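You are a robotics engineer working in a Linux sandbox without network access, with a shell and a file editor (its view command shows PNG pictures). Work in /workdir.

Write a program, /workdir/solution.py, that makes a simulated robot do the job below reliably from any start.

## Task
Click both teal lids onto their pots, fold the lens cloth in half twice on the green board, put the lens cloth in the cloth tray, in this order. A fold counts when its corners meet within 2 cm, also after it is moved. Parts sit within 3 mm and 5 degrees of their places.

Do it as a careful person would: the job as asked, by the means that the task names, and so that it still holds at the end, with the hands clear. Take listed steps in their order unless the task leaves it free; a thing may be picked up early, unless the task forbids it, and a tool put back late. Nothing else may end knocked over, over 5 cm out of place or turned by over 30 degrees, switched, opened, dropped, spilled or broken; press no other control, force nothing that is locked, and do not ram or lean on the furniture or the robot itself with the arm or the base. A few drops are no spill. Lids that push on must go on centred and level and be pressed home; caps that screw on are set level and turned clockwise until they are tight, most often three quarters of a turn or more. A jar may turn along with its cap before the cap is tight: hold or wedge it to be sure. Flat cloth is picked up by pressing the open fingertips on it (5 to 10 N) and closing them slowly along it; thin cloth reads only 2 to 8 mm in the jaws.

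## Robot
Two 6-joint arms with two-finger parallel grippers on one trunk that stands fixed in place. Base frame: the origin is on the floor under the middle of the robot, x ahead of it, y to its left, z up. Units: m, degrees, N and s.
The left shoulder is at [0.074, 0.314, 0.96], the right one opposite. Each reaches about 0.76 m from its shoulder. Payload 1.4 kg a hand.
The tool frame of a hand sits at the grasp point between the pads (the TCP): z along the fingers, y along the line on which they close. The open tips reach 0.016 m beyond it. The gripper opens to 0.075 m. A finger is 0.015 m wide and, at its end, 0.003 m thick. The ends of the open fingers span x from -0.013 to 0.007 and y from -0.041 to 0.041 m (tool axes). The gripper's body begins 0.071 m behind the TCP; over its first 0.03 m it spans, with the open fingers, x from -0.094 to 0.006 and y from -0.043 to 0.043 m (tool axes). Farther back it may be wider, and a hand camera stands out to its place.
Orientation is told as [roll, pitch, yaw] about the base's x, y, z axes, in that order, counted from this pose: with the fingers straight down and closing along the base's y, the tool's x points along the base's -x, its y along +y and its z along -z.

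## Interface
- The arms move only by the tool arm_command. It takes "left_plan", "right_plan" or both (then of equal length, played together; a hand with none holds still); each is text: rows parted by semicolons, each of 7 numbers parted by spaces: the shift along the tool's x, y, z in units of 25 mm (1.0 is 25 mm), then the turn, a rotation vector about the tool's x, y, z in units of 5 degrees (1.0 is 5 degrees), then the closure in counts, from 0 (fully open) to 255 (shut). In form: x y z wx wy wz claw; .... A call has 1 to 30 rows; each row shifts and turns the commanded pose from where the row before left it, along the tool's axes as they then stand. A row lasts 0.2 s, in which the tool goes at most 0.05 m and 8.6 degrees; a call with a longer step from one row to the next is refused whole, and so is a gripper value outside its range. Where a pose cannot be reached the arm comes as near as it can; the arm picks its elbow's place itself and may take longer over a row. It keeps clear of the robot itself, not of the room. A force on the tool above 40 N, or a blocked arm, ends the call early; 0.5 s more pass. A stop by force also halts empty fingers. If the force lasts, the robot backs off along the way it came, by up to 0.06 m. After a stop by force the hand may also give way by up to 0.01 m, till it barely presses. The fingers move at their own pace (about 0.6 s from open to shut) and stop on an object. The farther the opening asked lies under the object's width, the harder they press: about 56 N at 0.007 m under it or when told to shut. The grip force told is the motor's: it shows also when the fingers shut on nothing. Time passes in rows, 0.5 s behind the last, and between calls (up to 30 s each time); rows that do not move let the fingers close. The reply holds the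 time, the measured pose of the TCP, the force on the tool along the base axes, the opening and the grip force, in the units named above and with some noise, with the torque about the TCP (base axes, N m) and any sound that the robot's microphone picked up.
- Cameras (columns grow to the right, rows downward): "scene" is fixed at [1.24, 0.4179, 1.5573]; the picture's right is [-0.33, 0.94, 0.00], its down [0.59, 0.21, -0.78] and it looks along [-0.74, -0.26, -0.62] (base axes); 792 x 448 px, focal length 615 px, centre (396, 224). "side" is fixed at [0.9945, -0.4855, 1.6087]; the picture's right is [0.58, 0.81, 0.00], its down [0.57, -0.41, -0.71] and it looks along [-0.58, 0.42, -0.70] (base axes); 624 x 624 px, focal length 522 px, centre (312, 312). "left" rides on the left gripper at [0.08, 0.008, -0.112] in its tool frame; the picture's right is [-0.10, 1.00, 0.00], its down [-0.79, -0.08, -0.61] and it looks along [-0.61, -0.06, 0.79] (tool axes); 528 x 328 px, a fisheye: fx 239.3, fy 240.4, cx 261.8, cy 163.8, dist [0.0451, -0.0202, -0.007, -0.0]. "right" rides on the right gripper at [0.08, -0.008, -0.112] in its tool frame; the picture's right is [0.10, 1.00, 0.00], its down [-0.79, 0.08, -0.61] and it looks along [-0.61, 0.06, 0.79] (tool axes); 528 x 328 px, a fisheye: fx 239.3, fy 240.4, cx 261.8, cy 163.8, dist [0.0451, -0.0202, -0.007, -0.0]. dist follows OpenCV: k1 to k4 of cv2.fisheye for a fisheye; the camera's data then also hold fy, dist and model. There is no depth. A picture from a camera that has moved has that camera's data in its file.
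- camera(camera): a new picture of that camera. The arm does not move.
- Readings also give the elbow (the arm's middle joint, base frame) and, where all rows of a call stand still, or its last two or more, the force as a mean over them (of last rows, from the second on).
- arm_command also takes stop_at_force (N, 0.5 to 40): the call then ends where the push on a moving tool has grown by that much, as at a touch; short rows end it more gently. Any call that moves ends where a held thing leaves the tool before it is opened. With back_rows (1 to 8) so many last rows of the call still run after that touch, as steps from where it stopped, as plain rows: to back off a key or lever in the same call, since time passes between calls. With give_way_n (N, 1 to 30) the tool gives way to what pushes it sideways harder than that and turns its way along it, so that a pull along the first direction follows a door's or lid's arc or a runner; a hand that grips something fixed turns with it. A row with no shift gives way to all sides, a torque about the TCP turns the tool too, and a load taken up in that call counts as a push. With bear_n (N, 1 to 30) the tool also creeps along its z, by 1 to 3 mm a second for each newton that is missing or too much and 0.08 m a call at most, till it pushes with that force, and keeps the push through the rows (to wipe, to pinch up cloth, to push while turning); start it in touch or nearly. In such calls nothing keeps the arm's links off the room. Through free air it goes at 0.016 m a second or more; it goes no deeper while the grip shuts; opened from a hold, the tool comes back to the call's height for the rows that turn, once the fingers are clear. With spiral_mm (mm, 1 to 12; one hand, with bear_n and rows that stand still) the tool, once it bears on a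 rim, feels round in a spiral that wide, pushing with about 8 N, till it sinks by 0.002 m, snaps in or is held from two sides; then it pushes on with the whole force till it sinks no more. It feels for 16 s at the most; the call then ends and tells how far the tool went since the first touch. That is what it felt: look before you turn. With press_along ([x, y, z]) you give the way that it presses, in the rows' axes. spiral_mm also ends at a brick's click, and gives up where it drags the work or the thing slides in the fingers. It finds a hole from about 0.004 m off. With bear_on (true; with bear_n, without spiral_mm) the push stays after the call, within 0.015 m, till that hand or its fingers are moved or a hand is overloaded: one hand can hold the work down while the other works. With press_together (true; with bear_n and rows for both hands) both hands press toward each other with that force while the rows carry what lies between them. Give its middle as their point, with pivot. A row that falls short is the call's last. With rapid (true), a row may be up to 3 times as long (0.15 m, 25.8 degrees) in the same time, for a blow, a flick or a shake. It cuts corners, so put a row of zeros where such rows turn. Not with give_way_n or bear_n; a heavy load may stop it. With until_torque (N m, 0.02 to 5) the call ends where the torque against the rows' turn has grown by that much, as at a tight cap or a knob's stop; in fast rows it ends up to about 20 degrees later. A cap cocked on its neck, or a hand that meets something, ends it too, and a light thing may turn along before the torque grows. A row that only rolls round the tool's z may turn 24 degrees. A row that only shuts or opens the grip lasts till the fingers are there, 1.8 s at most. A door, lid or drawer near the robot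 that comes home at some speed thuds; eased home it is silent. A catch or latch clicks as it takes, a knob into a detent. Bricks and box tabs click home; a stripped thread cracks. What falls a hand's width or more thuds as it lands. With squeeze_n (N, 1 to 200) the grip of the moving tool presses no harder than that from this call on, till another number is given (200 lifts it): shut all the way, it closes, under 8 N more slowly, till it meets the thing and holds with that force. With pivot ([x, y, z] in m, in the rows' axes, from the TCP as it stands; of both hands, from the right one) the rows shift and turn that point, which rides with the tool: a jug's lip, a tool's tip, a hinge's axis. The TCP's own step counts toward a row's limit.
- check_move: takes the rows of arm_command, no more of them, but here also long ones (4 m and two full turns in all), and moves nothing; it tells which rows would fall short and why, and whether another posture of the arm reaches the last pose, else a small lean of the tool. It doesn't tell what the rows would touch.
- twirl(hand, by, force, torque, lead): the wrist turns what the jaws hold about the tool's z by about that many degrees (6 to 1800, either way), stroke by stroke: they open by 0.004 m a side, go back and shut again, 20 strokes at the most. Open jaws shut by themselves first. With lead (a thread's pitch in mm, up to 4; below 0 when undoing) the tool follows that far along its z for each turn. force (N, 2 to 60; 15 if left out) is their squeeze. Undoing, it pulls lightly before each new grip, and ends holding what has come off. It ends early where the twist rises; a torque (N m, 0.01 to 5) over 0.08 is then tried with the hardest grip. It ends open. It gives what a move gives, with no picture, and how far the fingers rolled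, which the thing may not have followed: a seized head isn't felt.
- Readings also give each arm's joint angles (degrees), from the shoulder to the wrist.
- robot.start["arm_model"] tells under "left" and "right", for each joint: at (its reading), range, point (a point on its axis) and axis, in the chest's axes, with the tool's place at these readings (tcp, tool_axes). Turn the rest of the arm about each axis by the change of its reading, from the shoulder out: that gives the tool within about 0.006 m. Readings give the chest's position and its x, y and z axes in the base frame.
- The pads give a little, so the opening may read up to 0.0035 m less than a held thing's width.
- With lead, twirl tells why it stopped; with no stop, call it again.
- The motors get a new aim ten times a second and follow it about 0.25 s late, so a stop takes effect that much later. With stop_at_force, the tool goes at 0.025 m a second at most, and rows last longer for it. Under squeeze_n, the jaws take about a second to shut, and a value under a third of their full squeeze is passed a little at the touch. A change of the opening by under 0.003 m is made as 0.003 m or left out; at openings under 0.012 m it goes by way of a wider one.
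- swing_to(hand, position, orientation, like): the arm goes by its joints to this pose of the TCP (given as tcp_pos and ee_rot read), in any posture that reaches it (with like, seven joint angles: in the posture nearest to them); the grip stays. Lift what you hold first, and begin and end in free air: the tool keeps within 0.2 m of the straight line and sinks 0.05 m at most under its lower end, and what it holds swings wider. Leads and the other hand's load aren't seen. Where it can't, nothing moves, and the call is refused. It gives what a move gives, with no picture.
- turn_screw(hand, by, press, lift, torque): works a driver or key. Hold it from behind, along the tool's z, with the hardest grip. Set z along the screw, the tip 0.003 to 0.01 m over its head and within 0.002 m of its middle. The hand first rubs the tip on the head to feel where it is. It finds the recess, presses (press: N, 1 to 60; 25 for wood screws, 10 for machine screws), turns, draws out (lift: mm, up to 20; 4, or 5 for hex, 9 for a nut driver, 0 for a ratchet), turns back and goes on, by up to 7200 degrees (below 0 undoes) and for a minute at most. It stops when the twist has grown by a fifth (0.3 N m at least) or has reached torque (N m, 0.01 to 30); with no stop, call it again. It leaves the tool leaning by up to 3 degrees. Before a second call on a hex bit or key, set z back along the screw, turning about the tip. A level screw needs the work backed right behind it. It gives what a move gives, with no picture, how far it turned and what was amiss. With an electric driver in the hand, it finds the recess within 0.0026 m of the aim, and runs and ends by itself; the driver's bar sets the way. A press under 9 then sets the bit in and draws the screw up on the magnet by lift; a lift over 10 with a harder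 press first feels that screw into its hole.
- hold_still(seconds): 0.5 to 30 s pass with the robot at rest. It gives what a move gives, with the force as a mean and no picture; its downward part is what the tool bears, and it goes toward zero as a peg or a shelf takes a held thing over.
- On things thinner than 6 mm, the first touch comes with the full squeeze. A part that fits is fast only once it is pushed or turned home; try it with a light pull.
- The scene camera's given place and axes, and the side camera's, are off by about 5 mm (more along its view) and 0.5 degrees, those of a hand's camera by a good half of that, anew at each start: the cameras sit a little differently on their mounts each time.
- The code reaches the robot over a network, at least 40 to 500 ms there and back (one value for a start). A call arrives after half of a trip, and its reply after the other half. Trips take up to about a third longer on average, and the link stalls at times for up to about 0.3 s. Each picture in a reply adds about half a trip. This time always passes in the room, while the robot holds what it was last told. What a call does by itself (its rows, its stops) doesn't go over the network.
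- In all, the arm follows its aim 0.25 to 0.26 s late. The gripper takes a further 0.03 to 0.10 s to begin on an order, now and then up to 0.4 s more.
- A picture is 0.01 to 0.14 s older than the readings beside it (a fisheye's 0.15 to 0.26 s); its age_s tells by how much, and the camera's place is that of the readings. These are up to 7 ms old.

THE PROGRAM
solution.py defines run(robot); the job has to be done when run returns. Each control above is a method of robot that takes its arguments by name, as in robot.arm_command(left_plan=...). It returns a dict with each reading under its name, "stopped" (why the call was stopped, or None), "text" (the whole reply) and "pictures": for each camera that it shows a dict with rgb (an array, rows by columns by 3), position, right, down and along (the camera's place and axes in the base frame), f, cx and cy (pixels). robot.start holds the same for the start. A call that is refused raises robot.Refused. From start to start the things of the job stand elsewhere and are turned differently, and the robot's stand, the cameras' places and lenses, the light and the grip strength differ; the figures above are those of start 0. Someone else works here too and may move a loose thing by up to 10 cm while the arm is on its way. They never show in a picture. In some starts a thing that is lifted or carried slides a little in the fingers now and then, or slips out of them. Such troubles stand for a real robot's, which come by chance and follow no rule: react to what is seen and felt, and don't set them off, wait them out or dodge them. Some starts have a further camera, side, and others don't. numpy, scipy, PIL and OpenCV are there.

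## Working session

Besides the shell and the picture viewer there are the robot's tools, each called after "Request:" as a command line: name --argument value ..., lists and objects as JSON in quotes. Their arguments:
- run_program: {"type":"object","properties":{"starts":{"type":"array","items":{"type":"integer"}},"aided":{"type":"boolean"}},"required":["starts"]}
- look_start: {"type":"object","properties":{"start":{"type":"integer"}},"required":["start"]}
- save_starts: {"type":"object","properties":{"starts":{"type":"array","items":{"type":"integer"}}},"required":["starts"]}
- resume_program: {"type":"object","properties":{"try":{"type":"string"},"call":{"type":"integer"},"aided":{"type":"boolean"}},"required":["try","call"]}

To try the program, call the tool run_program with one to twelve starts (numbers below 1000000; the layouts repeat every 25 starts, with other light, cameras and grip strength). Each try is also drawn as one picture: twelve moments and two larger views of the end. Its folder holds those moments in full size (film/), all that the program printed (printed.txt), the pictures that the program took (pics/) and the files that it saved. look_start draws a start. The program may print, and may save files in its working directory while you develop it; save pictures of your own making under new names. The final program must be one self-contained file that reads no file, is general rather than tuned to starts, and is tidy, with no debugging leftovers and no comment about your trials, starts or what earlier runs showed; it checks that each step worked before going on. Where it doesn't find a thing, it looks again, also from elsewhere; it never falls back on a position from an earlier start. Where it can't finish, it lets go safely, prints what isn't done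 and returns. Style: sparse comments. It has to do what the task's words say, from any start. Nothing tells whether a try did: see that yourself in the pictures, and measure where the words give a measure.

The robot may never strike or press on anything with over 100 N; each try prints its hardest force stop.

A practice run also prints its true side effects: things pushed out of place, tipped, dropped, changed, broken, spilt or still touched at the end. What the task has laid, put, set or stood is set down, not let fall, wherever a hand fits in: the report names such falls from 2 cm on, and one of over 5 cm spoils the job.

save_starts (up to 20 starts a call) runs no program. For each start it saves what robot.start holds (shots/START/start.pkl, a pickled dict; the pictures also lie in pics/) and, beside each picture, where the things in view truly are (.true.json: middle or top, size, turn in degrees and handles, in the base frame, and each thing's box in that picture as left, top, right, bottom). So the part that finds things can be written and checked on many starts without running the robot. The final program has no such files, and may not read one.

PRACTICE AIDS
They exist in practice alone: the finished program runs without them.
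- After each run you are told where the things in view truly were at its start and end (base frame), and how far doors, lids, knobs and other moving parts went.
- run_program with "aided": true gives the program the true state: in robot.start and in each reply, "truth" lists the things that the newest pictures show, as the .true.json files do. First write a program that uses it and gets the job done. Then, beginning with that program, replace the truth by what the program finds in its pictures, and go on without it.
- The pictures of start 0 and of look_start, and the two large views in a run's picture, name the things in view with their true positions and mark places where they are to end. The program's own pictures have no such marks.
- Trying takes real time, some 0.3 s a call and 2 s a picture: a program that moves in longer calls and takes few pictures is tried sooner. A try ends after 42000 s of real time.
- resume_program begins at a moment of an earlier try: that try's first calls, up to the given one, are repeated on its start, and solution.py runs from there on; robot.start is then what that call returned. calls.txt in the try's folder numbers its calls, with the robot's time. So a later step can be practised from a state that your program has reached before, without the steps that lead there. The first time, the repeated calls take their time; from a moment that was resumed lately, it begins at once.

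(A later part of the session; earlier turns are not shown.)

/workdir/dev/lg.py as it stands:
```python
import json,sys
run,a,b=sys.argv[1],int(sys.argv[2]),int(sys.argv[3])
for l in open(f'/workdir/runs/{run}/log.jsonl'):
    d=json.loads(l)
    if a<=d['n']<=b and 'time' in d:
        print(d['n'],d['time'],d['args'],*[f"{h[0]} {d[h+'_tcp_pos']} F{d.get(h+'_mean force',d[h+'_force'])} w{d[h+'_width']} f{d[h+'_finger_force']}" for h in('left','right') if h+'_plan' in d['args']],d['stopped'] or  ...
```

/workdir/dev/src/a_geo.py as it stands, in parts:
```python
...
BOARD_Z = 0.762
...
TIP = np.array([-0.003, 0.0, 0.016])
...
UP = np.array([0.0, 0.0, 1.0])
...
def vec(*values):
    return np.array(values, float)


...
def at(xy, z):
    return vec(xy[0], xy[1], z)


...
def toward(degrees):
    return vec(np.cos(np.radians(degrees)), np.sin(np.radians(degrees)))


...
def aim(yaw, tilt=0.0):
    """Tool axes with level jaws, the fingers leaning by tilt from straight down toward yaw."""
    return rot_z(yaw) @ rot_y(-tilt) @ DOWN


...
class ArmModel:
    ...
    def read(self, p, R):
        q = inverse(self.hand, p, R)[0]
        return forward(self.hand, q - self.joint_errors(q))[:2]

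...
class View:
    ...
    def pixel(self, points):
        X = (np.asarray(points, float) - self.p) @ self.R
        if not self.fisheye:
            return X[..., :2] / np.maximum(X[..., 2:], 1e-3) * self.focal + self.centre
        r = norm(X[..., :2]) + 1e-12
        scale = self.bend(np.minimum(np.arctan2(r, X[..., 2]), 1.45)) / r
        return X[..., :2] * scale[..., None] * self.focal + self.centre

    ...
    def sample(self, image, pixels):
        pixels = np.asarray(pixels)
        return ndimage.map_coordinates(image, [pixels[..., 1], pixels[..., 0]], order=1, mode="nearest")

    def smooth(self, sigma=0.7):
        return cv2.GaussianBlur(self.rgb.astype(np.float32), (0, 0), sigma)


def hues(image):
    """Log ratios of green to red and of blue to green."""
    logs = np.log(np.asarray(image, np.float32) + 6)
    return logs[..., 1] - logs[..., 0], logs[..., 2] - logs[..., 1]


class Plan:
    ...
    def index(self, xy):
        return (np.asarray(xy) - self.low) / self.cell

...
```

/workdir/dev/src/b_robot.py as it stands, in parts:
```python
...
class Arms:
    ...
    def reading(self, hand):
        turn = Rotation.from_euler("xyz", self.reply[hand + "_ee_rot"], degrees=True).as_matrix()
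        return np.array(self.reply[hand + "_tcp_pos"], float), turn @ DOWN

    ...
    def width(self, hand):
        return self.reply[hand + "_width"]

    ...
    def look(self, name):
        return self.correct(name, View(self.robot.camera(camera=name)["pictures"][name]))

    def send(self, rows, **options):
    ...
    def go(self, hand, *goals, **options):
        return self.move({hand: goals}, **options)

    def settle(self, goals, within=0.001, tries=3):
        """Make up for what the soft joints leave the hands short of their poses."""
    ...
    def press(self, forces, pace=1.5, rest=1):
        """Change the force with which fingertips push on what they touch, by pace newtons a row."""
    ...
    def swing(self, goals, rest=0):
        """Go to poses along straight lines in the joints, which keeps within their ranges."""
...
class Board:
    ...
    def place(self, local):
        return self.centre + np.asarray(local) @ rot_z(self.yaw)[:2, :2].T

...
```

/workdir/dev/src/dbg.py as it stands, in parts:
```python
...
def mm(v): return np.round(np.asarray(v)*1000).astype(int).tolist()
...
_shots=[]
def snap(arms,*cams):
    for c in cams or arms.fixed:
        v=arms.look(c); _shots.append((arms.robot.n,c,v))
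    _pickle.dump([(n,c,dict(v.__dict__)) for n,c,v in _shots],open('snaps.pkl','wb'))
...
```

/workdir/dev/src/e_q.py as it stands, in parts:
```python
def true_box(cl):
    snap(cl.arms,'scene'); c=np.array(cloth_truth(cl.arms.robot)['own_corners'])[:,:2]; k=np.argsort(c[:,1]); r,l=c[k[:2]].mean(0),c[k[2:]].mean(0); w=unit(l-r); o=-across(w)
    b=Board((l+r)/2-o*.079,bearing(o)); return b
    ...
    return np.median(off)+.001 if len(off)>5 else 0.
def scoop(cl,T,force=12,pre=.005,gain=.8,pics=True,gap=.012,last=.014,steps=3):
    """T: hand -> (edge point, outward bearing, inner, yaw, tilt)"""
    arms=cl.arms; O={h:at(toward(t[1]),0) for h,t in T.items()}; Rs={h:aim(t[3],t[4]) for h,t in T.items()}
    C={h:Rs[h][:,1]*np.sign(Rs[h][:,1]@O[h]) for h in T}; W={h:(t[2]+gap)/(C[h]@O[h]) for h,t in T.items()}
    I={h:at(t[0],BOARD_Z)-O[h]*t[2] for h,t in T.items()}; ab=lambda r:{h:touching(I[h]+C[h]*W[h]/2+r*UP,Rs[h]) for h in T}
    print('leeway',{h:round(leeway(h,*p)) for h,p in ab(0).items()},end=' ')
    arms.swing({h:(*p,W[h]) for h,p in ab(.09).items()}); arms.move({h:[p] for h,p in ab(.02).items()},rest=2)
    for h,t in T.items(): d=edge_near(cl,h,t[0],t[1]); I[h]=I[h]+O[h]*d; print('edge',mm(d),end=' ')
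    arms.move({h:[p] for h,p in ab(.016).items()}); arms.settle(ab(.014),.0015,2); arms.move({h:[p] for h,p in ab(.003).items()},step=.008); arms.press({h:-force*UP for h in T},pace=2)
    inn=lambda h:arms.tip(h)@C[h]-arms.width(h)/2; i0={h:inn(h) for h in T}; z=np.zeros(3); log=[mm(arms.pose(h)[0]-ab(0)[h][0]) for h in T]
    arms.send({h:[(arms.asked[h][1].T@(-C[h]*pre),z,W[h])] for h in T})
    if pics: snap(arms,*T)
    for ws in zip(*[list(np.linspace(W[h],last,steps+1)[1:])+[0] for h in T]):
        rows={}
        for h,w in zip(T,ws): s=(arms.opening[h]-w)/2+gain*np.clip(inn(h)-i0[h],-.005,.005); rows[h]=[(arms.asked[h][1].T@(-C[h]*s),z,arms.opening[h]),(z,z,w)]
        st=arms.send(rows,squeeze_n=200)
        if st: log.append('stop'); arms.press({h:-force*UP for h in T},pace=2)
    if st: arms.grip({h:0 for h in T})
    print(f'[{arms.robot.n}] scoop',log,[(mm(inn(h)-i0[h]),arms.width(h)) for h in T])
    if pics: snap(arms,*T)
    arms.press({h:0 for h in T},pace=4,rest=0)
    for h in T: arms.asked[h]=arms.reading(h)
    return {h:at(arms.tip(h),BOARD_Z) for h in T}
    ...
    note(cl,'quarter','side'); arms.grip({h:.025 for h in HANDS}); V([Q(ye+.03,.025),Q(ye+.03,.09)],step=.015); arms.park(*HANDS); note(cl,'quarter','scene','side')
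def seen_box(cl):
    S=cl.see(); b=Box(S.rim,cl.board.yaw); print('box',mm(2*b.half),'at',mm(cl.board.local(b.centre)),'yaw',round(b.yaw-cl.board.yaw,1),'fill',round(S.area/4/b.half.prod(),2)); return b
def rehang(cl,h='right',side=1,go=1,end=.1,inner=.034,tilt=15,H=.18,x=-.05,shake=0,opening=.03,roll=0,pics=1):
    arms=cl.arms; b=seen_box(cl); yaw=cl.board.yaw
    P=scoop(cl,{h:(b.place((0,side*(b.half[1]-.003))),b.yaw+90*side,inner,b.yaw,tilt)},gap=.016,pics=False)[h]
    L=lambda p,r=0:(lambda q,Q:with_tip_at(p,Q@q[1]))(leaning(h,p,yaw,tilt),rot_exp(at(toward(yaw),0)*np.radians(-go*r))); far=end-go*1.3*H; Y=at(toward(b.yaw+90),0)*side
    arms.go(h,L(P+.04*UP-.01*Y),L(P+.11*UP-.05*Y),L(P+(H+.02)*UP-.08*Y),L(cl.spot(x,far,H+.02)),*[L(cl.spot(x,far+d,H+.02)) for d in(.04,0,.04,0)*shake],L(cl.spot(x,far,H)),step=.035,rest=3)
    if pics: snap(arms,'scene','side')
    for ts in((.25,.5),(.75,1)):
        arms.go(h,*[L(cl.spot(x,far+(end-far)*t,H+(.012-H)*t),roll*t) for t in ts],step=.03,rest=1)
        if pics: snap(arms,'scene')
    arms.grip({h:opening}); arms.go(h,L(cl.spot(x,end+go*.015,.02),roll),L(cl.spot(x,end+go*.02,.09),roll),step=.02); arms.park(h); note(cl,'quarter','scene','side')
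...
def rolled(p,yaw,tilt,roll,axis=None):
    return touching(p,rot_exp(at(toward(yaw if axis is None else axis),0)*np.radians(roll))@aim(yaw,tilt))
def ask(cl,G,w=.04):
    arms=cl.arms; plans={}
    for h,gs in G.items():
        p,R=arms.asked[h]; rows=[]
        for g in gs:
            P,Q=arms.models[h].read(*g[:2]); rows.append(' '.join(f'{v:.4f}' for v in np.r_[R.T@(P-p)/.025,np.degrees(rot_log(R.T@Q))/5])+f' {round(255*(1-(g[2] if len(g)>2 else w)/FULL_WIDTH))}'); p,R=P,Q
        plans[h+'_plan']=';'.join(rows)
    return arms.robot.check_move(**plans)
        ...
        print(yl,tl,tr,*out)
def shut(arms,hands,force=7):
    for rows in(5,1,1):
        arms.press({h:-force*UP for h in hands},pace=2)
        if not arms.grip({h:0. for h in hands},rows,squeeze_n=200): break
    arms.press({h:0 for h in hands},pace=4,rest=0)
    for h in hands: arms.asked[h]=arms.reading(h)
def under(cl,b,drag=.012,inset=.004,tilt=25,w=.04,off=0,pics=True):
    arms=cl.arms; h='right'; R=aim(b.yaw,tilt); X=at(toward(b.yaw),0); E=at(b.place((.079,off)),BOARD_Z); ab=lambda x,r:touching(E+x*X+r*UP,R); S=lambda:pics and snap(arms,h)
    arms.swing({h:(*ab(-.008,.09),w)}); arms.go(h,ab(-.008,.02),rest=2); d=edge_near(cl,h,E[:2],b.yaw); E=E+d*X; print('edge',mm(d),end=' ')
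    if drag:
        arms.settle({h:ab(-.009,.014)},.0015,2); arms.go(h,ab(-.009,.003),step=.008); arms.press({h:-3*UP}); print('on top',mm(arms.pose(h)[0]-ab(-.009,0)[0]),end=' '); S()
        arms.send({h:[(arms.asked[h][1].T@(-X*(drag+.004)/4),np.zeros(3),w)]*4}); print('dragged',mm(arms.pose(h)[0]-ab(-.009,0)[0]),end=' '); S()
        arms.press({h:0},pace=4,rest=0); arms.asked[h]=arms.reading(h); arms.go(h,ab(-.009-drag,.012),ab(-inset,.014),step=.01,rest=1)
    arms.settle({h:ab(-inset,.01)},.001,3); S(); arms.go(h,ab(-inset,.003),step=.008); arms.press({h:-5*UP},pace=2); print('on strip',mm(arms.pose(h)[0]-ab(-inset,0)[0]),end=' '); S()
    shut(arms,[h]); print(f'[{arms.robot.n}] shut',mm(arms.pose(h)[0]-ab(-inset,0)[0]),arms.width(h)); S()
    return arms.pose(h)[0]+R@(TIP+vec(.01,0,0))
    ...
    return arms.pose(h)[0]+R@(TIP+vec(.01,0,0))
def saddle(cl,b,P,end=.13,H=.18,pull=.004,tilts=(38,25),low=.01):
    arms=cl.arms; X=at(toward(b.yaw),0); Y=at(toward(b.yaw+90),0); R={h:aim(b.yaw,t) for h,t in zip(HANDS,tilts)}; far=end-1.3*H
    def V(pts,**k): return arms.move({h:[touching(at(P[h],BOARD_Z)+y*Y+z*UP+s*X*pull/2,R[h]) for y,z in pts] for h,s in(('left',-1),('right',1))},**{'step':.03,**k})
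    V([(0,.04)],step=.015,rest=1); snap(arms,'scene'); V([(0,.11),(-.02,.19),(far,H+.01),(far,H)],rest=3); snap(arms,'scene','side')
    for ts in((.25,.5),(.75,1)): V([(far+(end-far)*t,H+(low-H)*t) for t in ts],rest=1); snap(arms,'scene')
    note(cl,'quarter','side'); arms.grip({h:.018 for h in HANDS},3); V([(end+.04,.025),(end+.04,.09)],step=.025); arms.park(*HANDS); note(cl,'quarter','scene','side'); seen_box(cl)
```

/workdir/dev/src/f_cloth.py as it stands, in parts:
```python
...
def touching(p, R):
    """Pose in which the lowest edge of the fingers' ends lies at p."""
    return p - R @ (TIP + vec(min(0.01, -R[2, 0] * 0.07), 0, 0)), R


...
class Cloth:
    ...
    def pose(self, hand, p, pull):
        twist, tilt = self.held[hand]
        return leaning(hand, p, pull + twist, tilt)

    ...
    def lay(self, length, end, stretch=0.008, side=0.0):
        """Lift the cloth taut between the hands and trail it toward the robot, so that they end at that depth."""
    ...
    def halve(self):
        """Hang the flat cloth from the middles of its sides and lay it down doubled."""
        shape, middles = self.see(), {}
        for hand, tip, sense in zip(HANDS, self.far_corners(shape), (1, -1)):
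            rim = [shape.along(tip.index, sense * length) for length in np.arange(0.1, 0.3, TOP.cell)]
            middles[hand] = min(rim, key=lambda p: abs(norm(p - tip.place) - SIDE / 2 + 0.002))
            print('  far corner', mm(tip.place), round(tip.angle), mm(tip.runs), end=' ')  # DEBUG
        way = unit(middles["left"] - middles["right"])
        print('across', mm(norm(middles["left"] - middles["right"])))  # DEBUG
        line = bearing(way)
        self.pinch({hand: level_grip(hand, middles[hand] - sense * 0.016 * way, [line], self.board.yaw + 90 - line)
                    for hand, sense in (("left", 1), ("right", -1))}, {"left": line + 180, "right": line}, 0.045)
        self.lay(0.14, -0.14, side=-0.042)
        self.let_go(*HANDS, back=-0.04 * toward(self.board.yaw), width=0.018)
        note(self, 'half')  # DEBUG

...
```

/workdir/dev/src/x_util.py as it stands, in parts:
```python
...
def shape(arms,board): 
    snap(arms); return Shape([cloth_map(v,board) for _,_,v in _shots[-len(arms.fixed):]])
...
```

View /workdir/dev/s1.png

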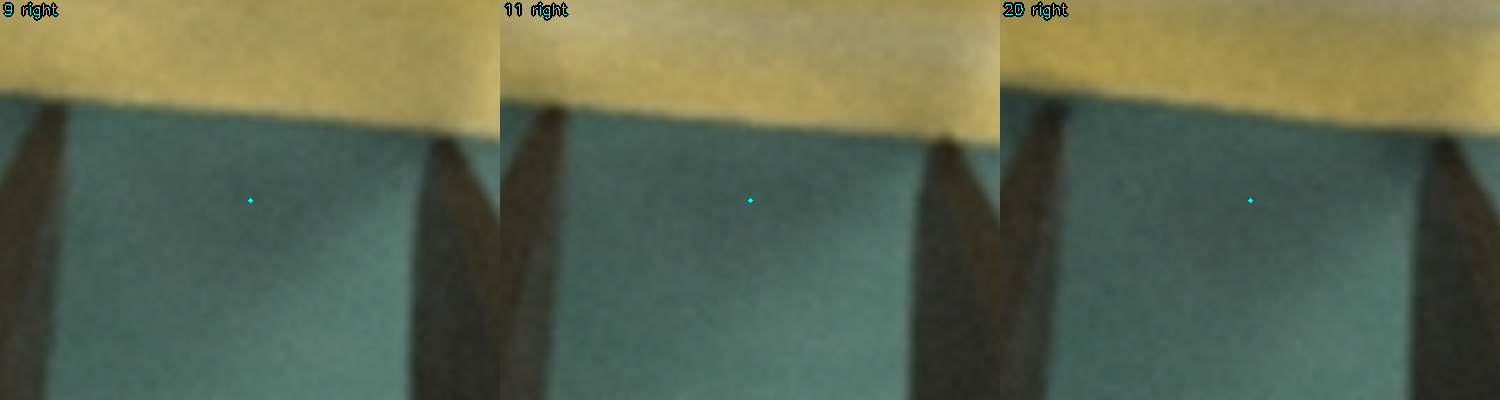

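```bash
cd /workdir/dev; cat >> src/e_q.py <<'EOF'
def scan(cl):
    b=true_box(cl); M=at(b.place((.076,0)),BOARD_Z+.003); Y=at(toward(b.yaw+90),0); X=at(toward(b.yaw),0)
    def ok(l,r,d):
        t=ask(cl,{'left':[(l[0]+.25*Y+.08*UP,l[1])]*2+[(l[0]+d*k,l[1]) for k in np.linspace(1,0,7)],'right':[(r[0]+.1*UP,r[1])]+[r]*8})['text']; return len(t)<25,t
    print(ok(rolled(M-.15*X,b.yaw,38,0),rolled(M,b.yaw,25,0),.1*Y-.03*X+.06*UP)[1][:300])
    for yl,tl,rl_ in((0,38,0),(-20,38,0),(0,38,-25),(0,25,-35)):
      out=[]
      for tr,rr in((12,0),(25,0),(12,30),(25,30),(25,45)):
        best=0
        for sep in(.19,.17,.15,.13,.11):
            if not ok(rolled(M-sep*X,b.yaw+yl,tl,rl_,b.yaw),rolled(M,b.yaw,tr,rr),.08*Y+.04*UP)[0]: break
            best=sep
        out.append(f'{tr}/{rr}:{best}')
      print(yl,tl,rl_,*out)
EOF
./x 'scan(cl)'
```

```text
built
```

Request:
resume_program --try "041_start4" --call 80 --aided true

```text
start 4: the program ran to its end; ended at 160 s after 22 calls; force stops 0; side effects: none; picture: runs/063_start4/film.png
truly, at the start (base frame, m): lens pad holder middle [0.509, 0.213, 0.774], turned 112.0 degrees; teal lid middle [0.382, 0.276, 0.756], turned -100.0 degrees; teal lid middle [0.393, 0.153, 0.756], turned -74.0 degrees; lens cloth middle [0.418, -0.41, 0.772], its own corners [[0.516, -0.393, 0.751], [0.463, -0.47, 0.752], [0.437, -0.455, 0.792], [0.312, -0.302, 0.751]], 30% lying open; green board top [0.468, -0.102, 0.762], turned -84.0 degrees; cloth tray top [0.385, 0.45, 0.754], turned -92.0 degrees; cloth tray middle [0.385, 0.45, 0.76], turned -92.0 degrees; green board middle [0.468, -0.102, 0.756], turned -84.0 degrees; memory chip middle [0.604, 0.594, 0.757], turned -90.0 degrees; microchip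 middle [0.604, 0.646, 0.757], turned -90.0 degrees
truly, at the end (base frame, m): lens pad holder middle [0.509, 0.213, 0.774], turned 112.0 degrees; teal lid middle [0.382, 0.276, 0.756], turned -100.0 degrees; teal lid middle [0.393, 0.153, 0.756], turned -74.0 degrees; lens cloth middle [0.415, -0.111, 0.764], its own corners [[0.475, 0.052, 0.764], [0.475, 0.052, 0.763], [0.498, -0.264, 0.763], [0.499, -0.262, 0.764]], 50% lying open; green board top [0.468, -0.102, 0.762], turned -84.0 degrees; cloth tray top [0.385, 0.45, 0.754], turned -92.0 degrees; cloth tray middle [0.385, 0.45, 0.76], turned -92.0 degrees; antistatic bag middle [0.33, -0.66, 0.761], turned -100.0 degrees; relay middle [0.599, -0.396, 0.765], turned -82.0 degrees; antistatic bag middle [0.5, -0.635, 0.77], turned -78.0 degrees; terminal block middle [0.607, -0.438, 0.76], turned -82.0 degrees; capacitor middle [0.614, -0.479, 0.77], turned -82.0 degrees; open parts tray middle [0.625, -0.435, 0.767], turned -82.0 degrees; relay middle [0.635, -0.391, 0.765], turned -82.0 degrees; green board middle [0.468, -0.102, 0.756], turned -84.0 degrees; terminal block middle [0.639, -0.433, 0.76], turned -82.0 degrees
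left hand would fall short: row 5, 6, 7, 8, 9 (row 5: the arm would meet the robot's body; short by 0.012 m and 0.0 degrees; another posture of the arm reaches the last pose)
0 38 0 12/0:0 25/0:0 12/30:0 25/30:0 25/45:0
-20 38 0 12/0:0 25/0:0 12/30:0 25/30:0 25/45:0
0 38 -25 12/0:0 25/0:0 12/30:0 25/30:0 25/45:0
0 25 -35 12/0:0 25/0:0 12/30:0 25/30:0 25/45:0
```

```bash
cd /workdir/dev; cat >> src/e_q.py <<'EOF'
def scan(cl):
    b=true_box(cl); M=at(b.place((.076+.07,0)),BOARD_Z+.003); Y=at(toward(b.yaw+90),0); X=at(toward(b.yaw),0)
    def ok(l,r,d):
        t=ask(cl,{'left':[(l[0]+.25*Y+.08*UP,l[1])]*2+[(l[0]+d*k,l[1]) for k in np.linspace(1,0,7)],'right':[(r[0]+.1*UP,r[1])]+[r]*8})['text']; return len(t)<25,t
    for yl,tl,rl_ in((0,38,0),(-20,38,0),(0,25,0),(0,38,-25),(0,25,-35)):
      out=[]
      for tr,rr in((18,0),(30,0),(18,30),(30,30),(30,45)):
        best=0
        for sep in(.17,.15,.13,.11):
            o,t=ok(rolled(M-sep*X,b.yaw+yl,tl,rl_,b.yaw),rolled(M,b.yaw,tr,rr),.08*Y+.04*UP)
            if not o: break
            best=sep
        out.append(f'{tr}/{rr}:{best}'+('b' if 'body' in t else 'a' if 'other arm' in t else '?'))
      print(yl,tl,rl_,*out)
    for y in(0,-.1,-.2):
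      out=[]
      for yaw,tilt,z in((0,38,0),(0,38,.2),(0,20,0),(-25,38,0),(-25,38,.2)):
        best=0
        for x in np.arange(.42,.27,-.02):
            g=touching(vec(x,y,BOARD_Z+z),aim(yaw,tilt)); t=ask(cl,{'left':[(g[0]+vec(.03,.15,.05),g[1]),g]})['text']
            if 'body' in t: break
            best=x
        out.append(f'{yaw}/{tilt}/{z}:{best:.2f}')
      print('y',y,*out)
EOF
./x 'scan(cl)'
```

```text
built
```

Request:
resume_program --try "041_start4" --call 80 --aided true

```text
start 4: the program ran to its end; ended at 176 s after 206 calls; force stops 0; side effects: none; picture: runs/064_start4/film.png
truly, at the start (base frame, m): lens pad holder middle [0.509, 0.213, 0.774], turned 112.0 degrees; teal lid middle [0.382, 0.276, 0.756], turned -100.0 degrees; teal lid middle [0.393, 0.153, 0.756], turned -74.0 degrees; lens cloth middle [0.418, -0.41, 0.772], its own corners [[0.516, -0.393, 0.751], [0.463, -0.47, 0.752], [0.437, -0.455, 0.792], [0.312, -0.302, 0.751]], 30% lying open; green board top [0.468, -0.102, 0.762], turned -84.0 degrees; cloth tray top [0.385, 0.45, 0.754], turned -92.0 degrees; cloth tray middle [0.385, 0.45, 0.76], turned -92.0 degrees; green board middle [0.468, -0.102, 0.756], turned -84.0 degrees; memory chip middle [0.604, 0.594, 0.757], turned -90.0 degrees; microchip middle [0.604, 0.646, 0.757], turned -90.0 degrees
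truly, at the end (base frame, m): lens pad holder middle [0.509, 0.213, 0.774], turned 112.0 degrees; teal lid middle [0.382, 0.276, 0.756], turned -100.0 degrees; teal lid middle [0.393, 0.153, 0.756], turned -74.0 degrees; lens cloth middle [0.415, -0.111, 0.764], its own corners [[0.475, 0.052, 0.764], [0.475, 0.052, 0.763], [0.498, -0.264, 0.763], [0.499, -0.262, 0.764]], 50% lying open; green board top [0.468, -0.102, 0.762], turned -84.0 degrees; cloth tray top [0.385, 0.45, 0.754], turned -92.0 degrees; cloth tray middle [0.385, 0.45, 0.76], turned -92.0 degrees; antistatic bag middle [0.33, -0.66, 0.761], turned -100.0 degrees; relay middle [0.599, -0.396, 0.765], turned -82.0 degrees; antistatic bag middle [0.5, -0.635, 0.77], turned -78.0 degrees; terminal block middle [0.607, -0.438, 0.76], turned -82.0 degrees; capacitor middle [0.614, -0.479, 0.77], turned -82.0 degrees; open parts tray middle [0.625, -0.435, 0.767], turned -82.0 degrees; relay middle [0.635, -0.391, 0.765], turned -82.0 degrees; green board middle [0.468, -0.102, 0.756], turned -84.0 degrees; terminal block middle [0.639, -0.433, 0.76], turned -82.0 degrees
0 38 0 18/0:0.11? 30/0:0.15a 18/30:0.11? 30/30:0.13a 30/45:0.11?
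-20 38 0 18/0:0.11? 30/0:0.15a 18/30:0.11? 30/30:0.11? 30/45:0.11?
0 25 0 18/0:0.17a 30/0:0a 18/30:0.11? 30/30:0a 30/45:0.11?
0 38 -25 18/0:0.11? 30/0:0.11? 18/30:0.11? 30/30:0.11? 30/45:0.11?
0 25 -35 18/0:0.11? 30/0:0.11? 18/30:0.11? 30/30:0.11? 30/45:0.11?
y 0 0/38/0:0.32 0/38/0.2:0.28 0/20/0:0.30 -25/38/0:0.32 -25/38/0.2:0.28
y -0.1 0/38/0:0.32 0/38/0.2:0.28 0/20/0:0.30 -25/38/0:0.32 -25/38/0.2:0.28
y -0.2 0/38/0:0.32 0/38/0.2:0.28 0/20/0:0.30 -25/38/0:0.30 -25/38/0.2:0.28
```

```bash
cd /workdir/dev; python3 - <<'EOF'
import re
s=open('src/f_cloth.py').read()
s=s.replace("self.lay(0.14, -0.14, side=-0.042)","self.lay(0.14, np.clip(0.375 - self.board.centre[0], -0.15, -0.06))")
open('src/f_cloth.py','w').write(s)
s=open('src/e_q.py').read()
s=s[:s.index('def true_box')]+s[s.index('def true_box'):s.index('def scoop')]+s[s.index('def seen_box'):s.index('def rehang')]+s[s.index('def ask'):s.index('def scan')]+s[s.index('def shut'):s.index('def under')]+s[s.index('def saddle'):s.rindex('def scan')]
open('src/e_q_old.py','w').write(open('src/e_q.py').read())
s=s[:s.index('def scan')] if 'def scan' in s else s
s+='''
def toe(arms,h):
    p,R=arms.pose(h); return p+R@(TIP+vec(.01,0,0))
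def edge_from(cl,h,out,pics=True):
    arms=cl.arms; v=arms.look(h); pics and _shots.append((arms.robot.n,h,v)); O=at(toward(out),0); A=at(toward(out+90),0); t=np.arange(-.025,.035,.00025)
    level=hues(v.smooth(.6))[0]; P=toe(arms,h)+np.arange(-.01,.0101,.002)[:,None,None]*A+t[:,None]*O; g=v.sample(level,v.pixel(P))
    lo,hi=np.median(g[:,:12]),np.median(g[:,-12:]); return np.median(t[np.cumsum(g-(lo+hi)/2,1).argmin(1)])
def land(cl,h,p,R,force=3):
    arms=cl.arms; ab=lambda r:touching(p+r*UP,R)
    arms.go(h,ab(.008),step=.012); arms.settle({h:ab(.007)},.0008,3); arms.go(h,ab(0),step=.005); arms.press({h:-force*UP}); return toe(arms,h)
def rise(cl,h,r=.009):
    arms=cl.arms; arms.press({h:0},pace=4,rest=0); arms.asked[h]=arms.reading(h); p,R=arms.pose(h); arms.go(h,(p+r*UP,R),step=.01)
def under(cl,b,strip=.007,inset=.003,tilt=22,w=.04,off=0):
    arms=cl.arms; h='right'; R=aim(b.yaw,tilt); X=at(toward(b.yaw),0); E=at(b.place((.079,off)),BOARD_Z+.004); z=np.zeros(3)
    arms.swing({h:(*touching(E-.012*X+.09*UP,R),w)}); arms.go(h,touching(E-.012*X+.02*UP,R)); T=land(cl,h,E-.012*X,R); e0=edge_from(cl,h,b.yaw); print('top',mm(T-E),'edge',mm(e0),end=' '); sent=0
    for _ in range(8):
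        arms.send({h:[(arms.asked[h][1].T@(-X*.0025),z,w)]*2}); sent+=.005; moved=(T-toe(arms,h))@X
        if moved<.003: continue
        e=edge_from(cl,h,b.yaw); print((mm(moved),mm(e)),end='')
        if e-e0>strip-.003: break
    G=toe(arms,h)+X*(e+.003-inset)-.002*UP; arms.send({h:[(arms.asked[h][1].T@(X*(sent-moved)*.4),z,w)]*2}); rise(cl,h)
    T=land(cl,h,G,R); print(' strip',mm(T-G),'edge',mm(edge_from(cl,h,b.yaw)),end=' '); shut(arms,[h]); print(f'[{arms.robot.n}] shut',mm(toe(arms,h)-G),arms.width(h)); snap(arms,h)
    return toe(arms,h)
def centre(cl,b,inset=.004,tilt=38,w=.04,off=0,yaw=0):
    arms=cl.arms; h='left'; R=aim(b.yaw+yaw,tilt); X=at(toward(b.yaw),0); Y=at(toward(b.yaw+90),0); E=at(b.place((-.079,off)),BOARD_Z+.004)
    arms.swing({h:(*touching(E+.07*UP+.1*Y,R),w)}); arms.go(h,touching(E+.008*X+.025*UP,R)); T=land(cl,h,E+.008*X,R); e=edge_from(cl,h,b.yaw+180); print('crease',mm(T-E),mm(e),end=' ')
    if abs(e-inset)>.002: rise(cl,h); T=land(cl,h,T-X*(e-inset),R); print(mm(edge_from(cl,h,b.yaw+180)),end=' ')
    shut(arms,[h]); print(f'[{arms.robot.n}] shut',mm(toe(arms,h)-T),arms.width(h)); snap(arms,h)
    return toe(arms,h)
'''
s=s.replace('tilts=(38,25)','tilts=(38,22)')
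open('src/e_q.py','w').write(s)
EOF
grep -n '^def' src/e_q.py; ./x 'cl.halve(); print("resume",arms.robot.n); b=true_box(cl); P={"right":under(cl,b)}; P["left"]=centre(cl,b); saddle(cl,b,P)'
```

```text
1:def true_box(cl):
4:def edge_near(cl,h,point,out,reach=.04):
8:def seen_box(cl):
10:def ask(cl,G,w=.04):
18:def shut(arms,hands,force=7):
24:def saddle(cl,b,P,end=.13,H=.18,pull=.004,tilts=(38,22),low=.01):
31:def toe(arms,h):
33:def edge_from(cl,h,out,pics=True):
37:def land(cl,h,p,R,force=3):
40:def rise(cl,h,r=.009):
42:def under(cl,b,strip=.007,inset=.003,tilt=22,w=.04,off=0):
53:def centre(cl,b,inset=.004,tilt=38,w=.04,off=0,yaw=0):
built
```

Request:
resume_program --try "041_start4" --call 57 --aided true

```text
start 4: the program crashed; ended at 132 s after 12 calls; force stops 0; side effects: optics cloth is still touched; picture: runs/065_start4/film.png
truly, at the start (base frame, m): lens pad holder middle [0.509, 0.213, 0.774], turned 112.0 degrees; teal lid middle [0.382, 0.276, 0.756], turned -100.0 degrees; teal lid middle [0.393, 0.153, 0.756], turned -74.0 degrees; lens cloth middle [0.418, -0.41, 0.772], its own corners [[0.516, -0.393, 0.751], [0.463, -0.47, 0.752], [0.437, -0.455, 0.792], [0.312, -0.302, 0.751]], 30% lying open; green board top [0.468, -0.102, 0.762], turned -84.0 degrees; cloth tray top [0.385, 0.45, 0.754], turned -92.0 degrees; cloth tray middle [0.385, 0.45, 0.76], turned -92.0 degrees; green board middle [0.468, -0.102, 0.756], turned -84.0 degrees; memory chip middle [0.604, 0.594, 0.757], turned -90.0 degrees; microchip middle [0.604, 0.646, 0.757], turned -90.0 degrees
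truly, at the end (base frame, m): lens pad holder middle [0.509, 0.213, 0.774], turned 112.0 degrees; teal lid middle [0.382, 0.276, 0.756], turned -100.0 degrees; teal lid middle [0.393, 0.153, 0.756], turned -74.0 degrees; lens cloth middle [0.401, -0.095, 0.766], its own corners [[0.525, 0.075, 0.763], [0.317, 0.041, 0.764], [0.329, -0.252, 0.772], [0.55, -0.241, 0.763]], 78% lying open; green board top [0.468, -0.102, 0.762], turned -84.0 degrees; cloth tray top [0.385, 0.45, 0.754], turned -92.0 degrees; green board middle [0.468, -0.102, 0.756], turned -84.0 degrees; relay middle [0.599, -0.396, 0.765], turned -82.0 degrees; relay middle [0.635, -0.391, 0.765], turned -82.0 degrees; terminal block middle [0.607, -0.438, 0.76], turned -82.0 degrees; open parts tray middle [0.625, -0.435, 0.767], turned -82.0 degrees; terminal block middle [0.639, -0.433, 0.76], turned -82.0 degrees; capacitor middle [0.614, -0.479, 0.77], turned -82.0 degrees; capacitor middle [0.647, -0.474, 0.77], turned -82.0 degrees; water bottle middle [0.748, -0.312, 0.864], turned -125.0 degrees; bottle cap middle [0.748, -0.312, 0.971], turned -125.0 degrees
  far corner [543, 69] 93 [294, 326]   far corner [547, -254] 95 [326, 262] across 304
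  [10] pinch left yaw -89 tilt 0.0 off [-1, -2, 6] w 0.002
  [10] pinch right yaw 91 tilt 0.0 off [2, 1, 4] w 0.0
Traceback (most recent call last):
  File "solution.py", line 1364, in run
    arms,board=begin(robot); cl=Cloth(arms,board); cl.halve(); print("resume",arms.robot.n); b=true_box(cl); P={"right":under(cl,b)}; P["left"]=centre(cl,b); saddle(cl,b,P)
                                                   ~~~~~~~~^^
  File "solution.py", line 1221, in halve
    self.pinch({hand: level_grip(hand, middles[hand] - sense * 0.016 * way, [line], self.board.yaw + 90 - line)
    ~~~~~~~~~~^^^^^^^^^^^^^^^^^^^^^^^^^^^^^^^^^^^^^^^^^^^^^^^^^^^^^^^^^^^^^^^^^^^^^^^^^^^^^^^^^^^^^^^^^^^^^^^^^
  File "solution.py", line 1106, in pinch
    self.check(arms.move({hand: [pose] for hand, pose in above(0.025).items()}, step=0.012, rest=1))
    ~~~~~~~~~~^^^^^^^^^^^^^^^^^^^^^^^^^^^^^^^^^^^^^^^^^^^^^^^^^^^^^^^^^^^^^^^^^^^^^^^^^^^^^^^^^^^^^^
  File "solution.py", line 1080, in check
    raise Slip(stopped or "the cloth is not in the fingers")
<run_path>.Slip: the cloth is not in the fingers
```

```bash
cd /workdir/dev; PX=260 python3 z.py 065 5 380 0.45
```

```text
Traceback (most recent call last):
  File "/workdir/dev/z.py", line 6, in <module>
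    L={d['n']:d for d in map(json.loads,open(f'../runs/{run}/log.jsonl'))}; sn=snaps(run)
                                                                               ~~~~~^^^^^
  File "<string>", line 10, in snaps
FileNotFoundError: [Errno 2] No such file or directory: '/workdir/runs/065_start4/snaps.pkl'
```

View /workdir/dev/s1.png

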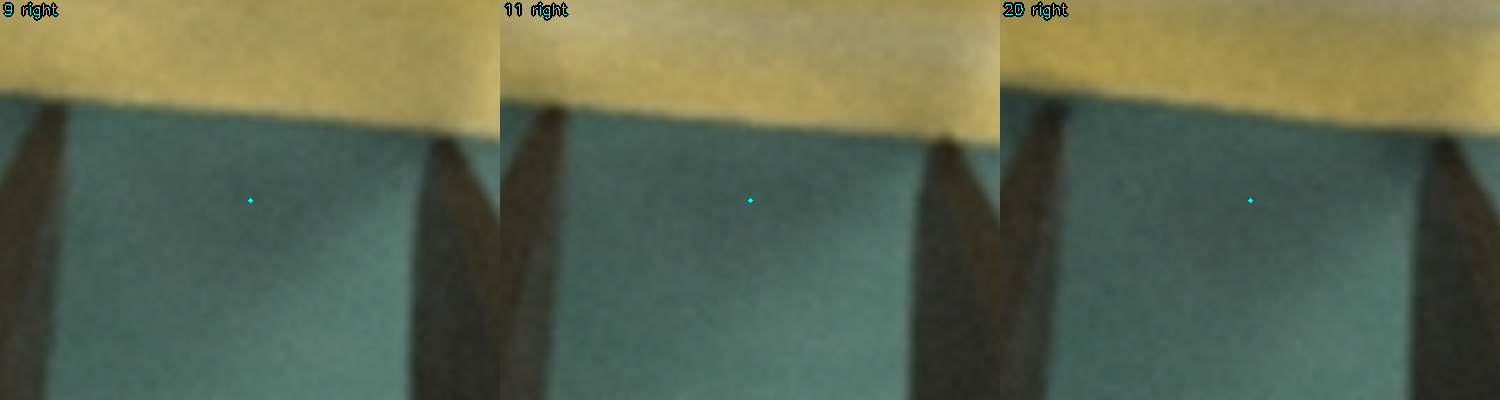

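```bash
cd /workdir/dev; python3 lg.py 065_start4 3 12 | cut -c1-260; ls ../runs/065_start4/film; python3 - <<'EOF'
import cv2,glob,numpy as np
f=sorted(glob.glob('/workdir/runs/065_start4/film/*'))
ims=[cv2.imread(x) for x in f[-4:]]; print([i.shape for i in ims])
h=min(i.shape[0] for i in ims); ims=[cv2.resize(i,(int(i.shape[1]*400/i.shape[0]),400)) for i in ims]
cv2.imwrite('s1.png',np.vstack([np.hstack(ims[:2]),np.hstack(ims[2:])]))
EOF
```

```text
3 116.5 {'left_plan': 16, 'right_plan': 16} l [0.3867, 0.0546, 0.862] F[-2.7, 1.9, 0.2] w0.0445 f0.0 r [0.3972, -0.229, 0.8687] F[-1.2, -0.2, -0.5] w0.0456 f0.1  
4 117.9 {'left_plan': 4, 'right_plan': 4} l [0.389, 0.0515, 0.7956] F[0.0, -0.2, 0.4] w0.0445 f0.1 r [0.3976, -0.2261, 0.7978] F[0.3, -0.3, 0.2] w0.0456 f0.2  
6 119.0 {'left_plan': 1, 'right_plan': 1} l [0.3881, 0.0505, 0.79] F[1.5, -0.8, -0.6] w0.0445 f0.1 r [0.3938, -0.2287, 0.7921] F[0.0, 0.4, 0.1] w0.0456 f0.0  
7 119.8 {'left_plan': 1, 'right_plan': 1} l [0.3857, 0.0491, 0.7882] F[-1.4, 0.7, 0.0] w0.0445 f0.0 r [0.3928, -0.2291, 0.7892] F[-1.6, -0.4, 0.4] w0.0456 f0.1  
8 120.8 {'left_plan': 2, 'right_plan': 2} l [0.3864, 0.0477, 0.7804] F[0.4, 0.6, 2.4] w0.0449 f0.0 r [0.3964, -0.226, 0.7803] F[0.1, -0.1, 2.0] w0.0456 f0.0  
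9 122.4 {'left_plan': 5, 'right_plan': 5} l [0.386, 0.0477, 0.7796] F[0.0, 0.2, 8.7] w0.0449 f0.1 r [0.3962, -0.2268, 0.7788] F[-0.6, 0.5, 7.6] w0.0452 f0.0  
10 129.4 {'left_plan': 5, 'right_plan': 5, 'squeeze_n': 200} l [0.3858, 0.0478, 0.7795] F[-0.26, 0.38, 8.53] w0.002 f45.8 r [0.397, -0.2263, 0.7787] F[0.55, 0.33, 7.68] w0.0 f22.8  
11 130.4 {'left_plan': 2, 'right_plan': 2} l [0.3868, 0.0473, 0.7807] F[0.1, 0.1, 0.9] w0.002 f46.0 r [0.3976, -0.2273, 0.7799] F[0.2, -0.3, 1.5] w0.0 f22.7  
12 131.6 {'left_plan': 3, 'right_plan': 3} l [0.3858, 0.0485, 0.7909] F[0.3, 0.3, -0.3] w0.002 f46.3 r [0.3954, -0.2281, 0.7968] F[-0.3, -0.5, 0.7] w0.0 f22.7  
00_112s.png
01_112s.png
02_112s.png
03_112s.png
04_112s.png
05_112s.png
06_118s.png
07_118s.png
08_129s.png
09_129s.png
10_132s.png
11_132s.png
[(400, 640, 3), (400, 640, 3), (400, 640, 3), (400, 640, 3)]
```

View /workdir/dev/s1.png

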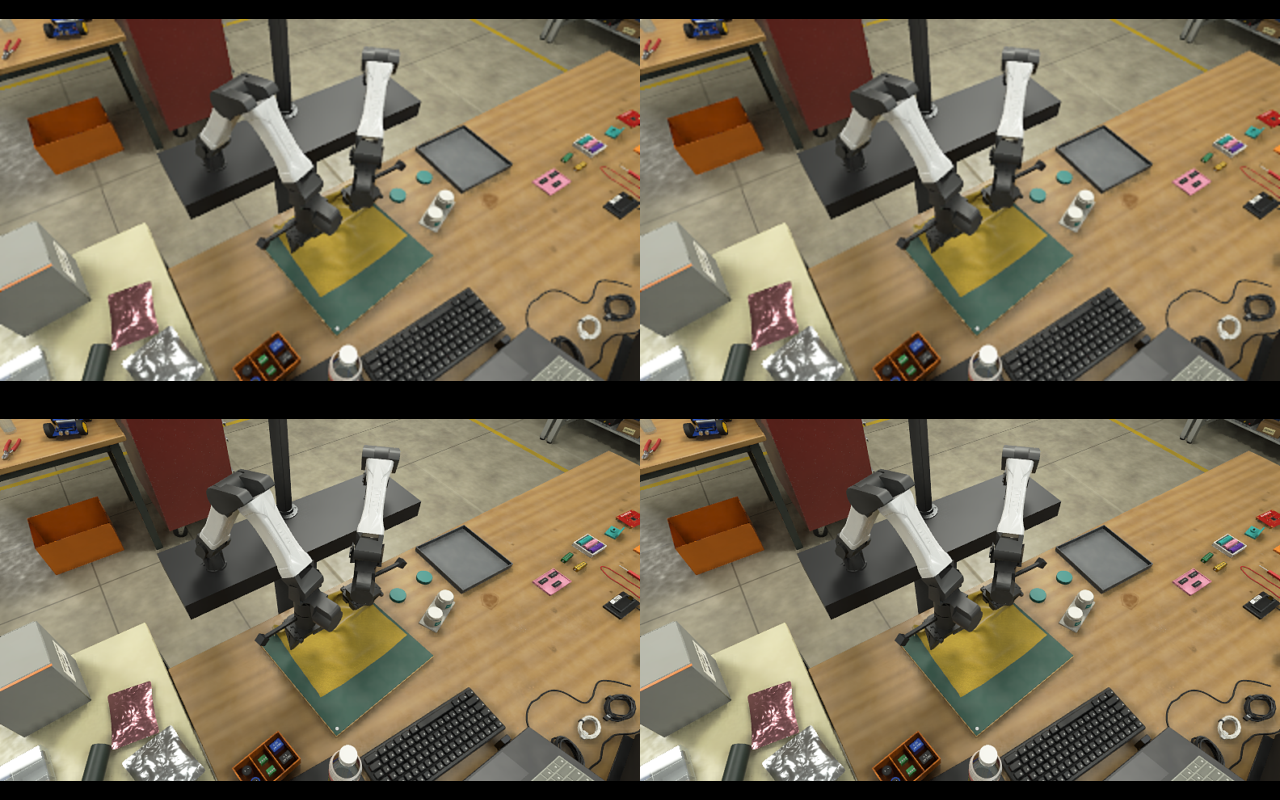

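```bash
cd /workdir/dev; sed -i 's/sense \* 0.016 \* way/sense * 0.023 * way/' src/f_cloth.py; ./x 'cl.halve(); print("resume",arms.robot.n); b=true_box(cl); P={"right":under(cl,b)}; P["left"]=centre(cl,b); saddle(cl,b,P)'
```

```text
built
```

Request:
resume_program --try "041_start4" --call 57 --aided true

```text
start 4: the program ran to its end; ended at 215 s after 86 calls; force stops 1, the hardest at 48 N; side effects: none; picture: runs/066_start4/film.png
truly, at the start (base frame, m): lens pad holder middle [0.509, 0.213, 0.774], turned 112.0 degrees; teal lid middle [0.382, 0.276, 0.756], turned -100.0 degrees; teal lid middle [0.393, 0.153, 0.756], turned -74.0 degrees; lens cloth middle [0.418, -0.41, 0.772], its own corners [[0.516, -0.393, 0.751], [0.463, -0.47, 0.752], [0.437, -0.455, 0.792], [0.312, -0.302, 0.751]], 30% lying open; green board top [0.468, -0.102, 0.762], turned -84.0 degrees; cloth tray top [0.385, 0.45, 0.754], turned -92.0 degrees; cloth tray middle [0.385, 0.45, 0.76], turned -92.0 degrees; green board middle [0.468, -0.102, 0.756], turned -84.0 degrees; memory chip middle [0.604, 0.594, 0.757], turned -90.0 degrees; microchip middle [0.604, 0.646, 0.757], turned -90.0 degrees
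truly, at the end (base frame, m): lens pad holder middle [0.509, 0.213, 0.774], turned 112.0 degrees; teal lid middle [0.382, 0.276, 0.756], turned -100.0 degrees; teal lid middle [0.393, 0.153, 0.756], turned -74.0 degrees; lens cloth middle [0.48, -0.044, 0.772], its own corners [[0.586, -0.036, 0.774], [0.568, -0.042, 0.781], [0.584, -0.047, 0.768], [0.565, -0.065, 0.763]], 25% lying open; green board top [0.468, -0.102, 0.762], turned -84.0 degrees; cloth tray top [0.385, 0.45, 0.754], turned -92.0 degrees; green board middle [0.468, -0.102, 0.756], turned -84.0 degrees; cordless keyboard middle [0.795, -0.075, 0.764], turned -92.0 degrees; bottle cap middle [0.748, -0.312, 0.971], turned -125.0 degrees; water bottle middle [0.748, -0.312, 0.864], turned -125.0 degrees
  far corner [543, 69] 93 [294, 326]   far corner [547, -254] 95 [326, 262] across 304
  [10] pinch left yaw -89 tilt 0.0 off [-2, -1, 7] w 0.002
  [10] pinch right yaw 91 tilt 0.0 off [3, 0, 3] w 0.0071
[18] t146 half pairs [-19, -19, 0] [-27, -6, 0] open 0.5 top 17
resume 18
top [-12, -2, 2] edge 26 (6, 30) strip [0, 1, 2] edge 3 [46] shut [0, 3, 3] 0.0017
crease [7, 1, 3] -16 -11 [68] shut [-1, 0, 1] 0.0102
  STOP 75 stopped in row 2 (left hand): the arm was blocked (forearm on the other arm); the commande [0.0102, 0.0017]
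[79] t204 quarter GAP 37 rel [[11, 11], [-10, 6], [8, 1], [-9, -19]] open 0.24 top 27
  STOP 82 stopped in row 7 (right hand): the force on the tool passed its limit at 48 N (the reading [0.019, 0.0184]
[84] t214 quarter GAP 37 rel [[10, 12], [-8, 5], [8, 1], [-11, -18]] open 0.25 top 26
box [171, 157] at [12, 52] yaw 37.7 fill 0.96
```

```bash
cd /workdir/dev; rm -f s1.png; PX=260 python3 z.py 066 5 380 0.45
```

```text
(no output)
```

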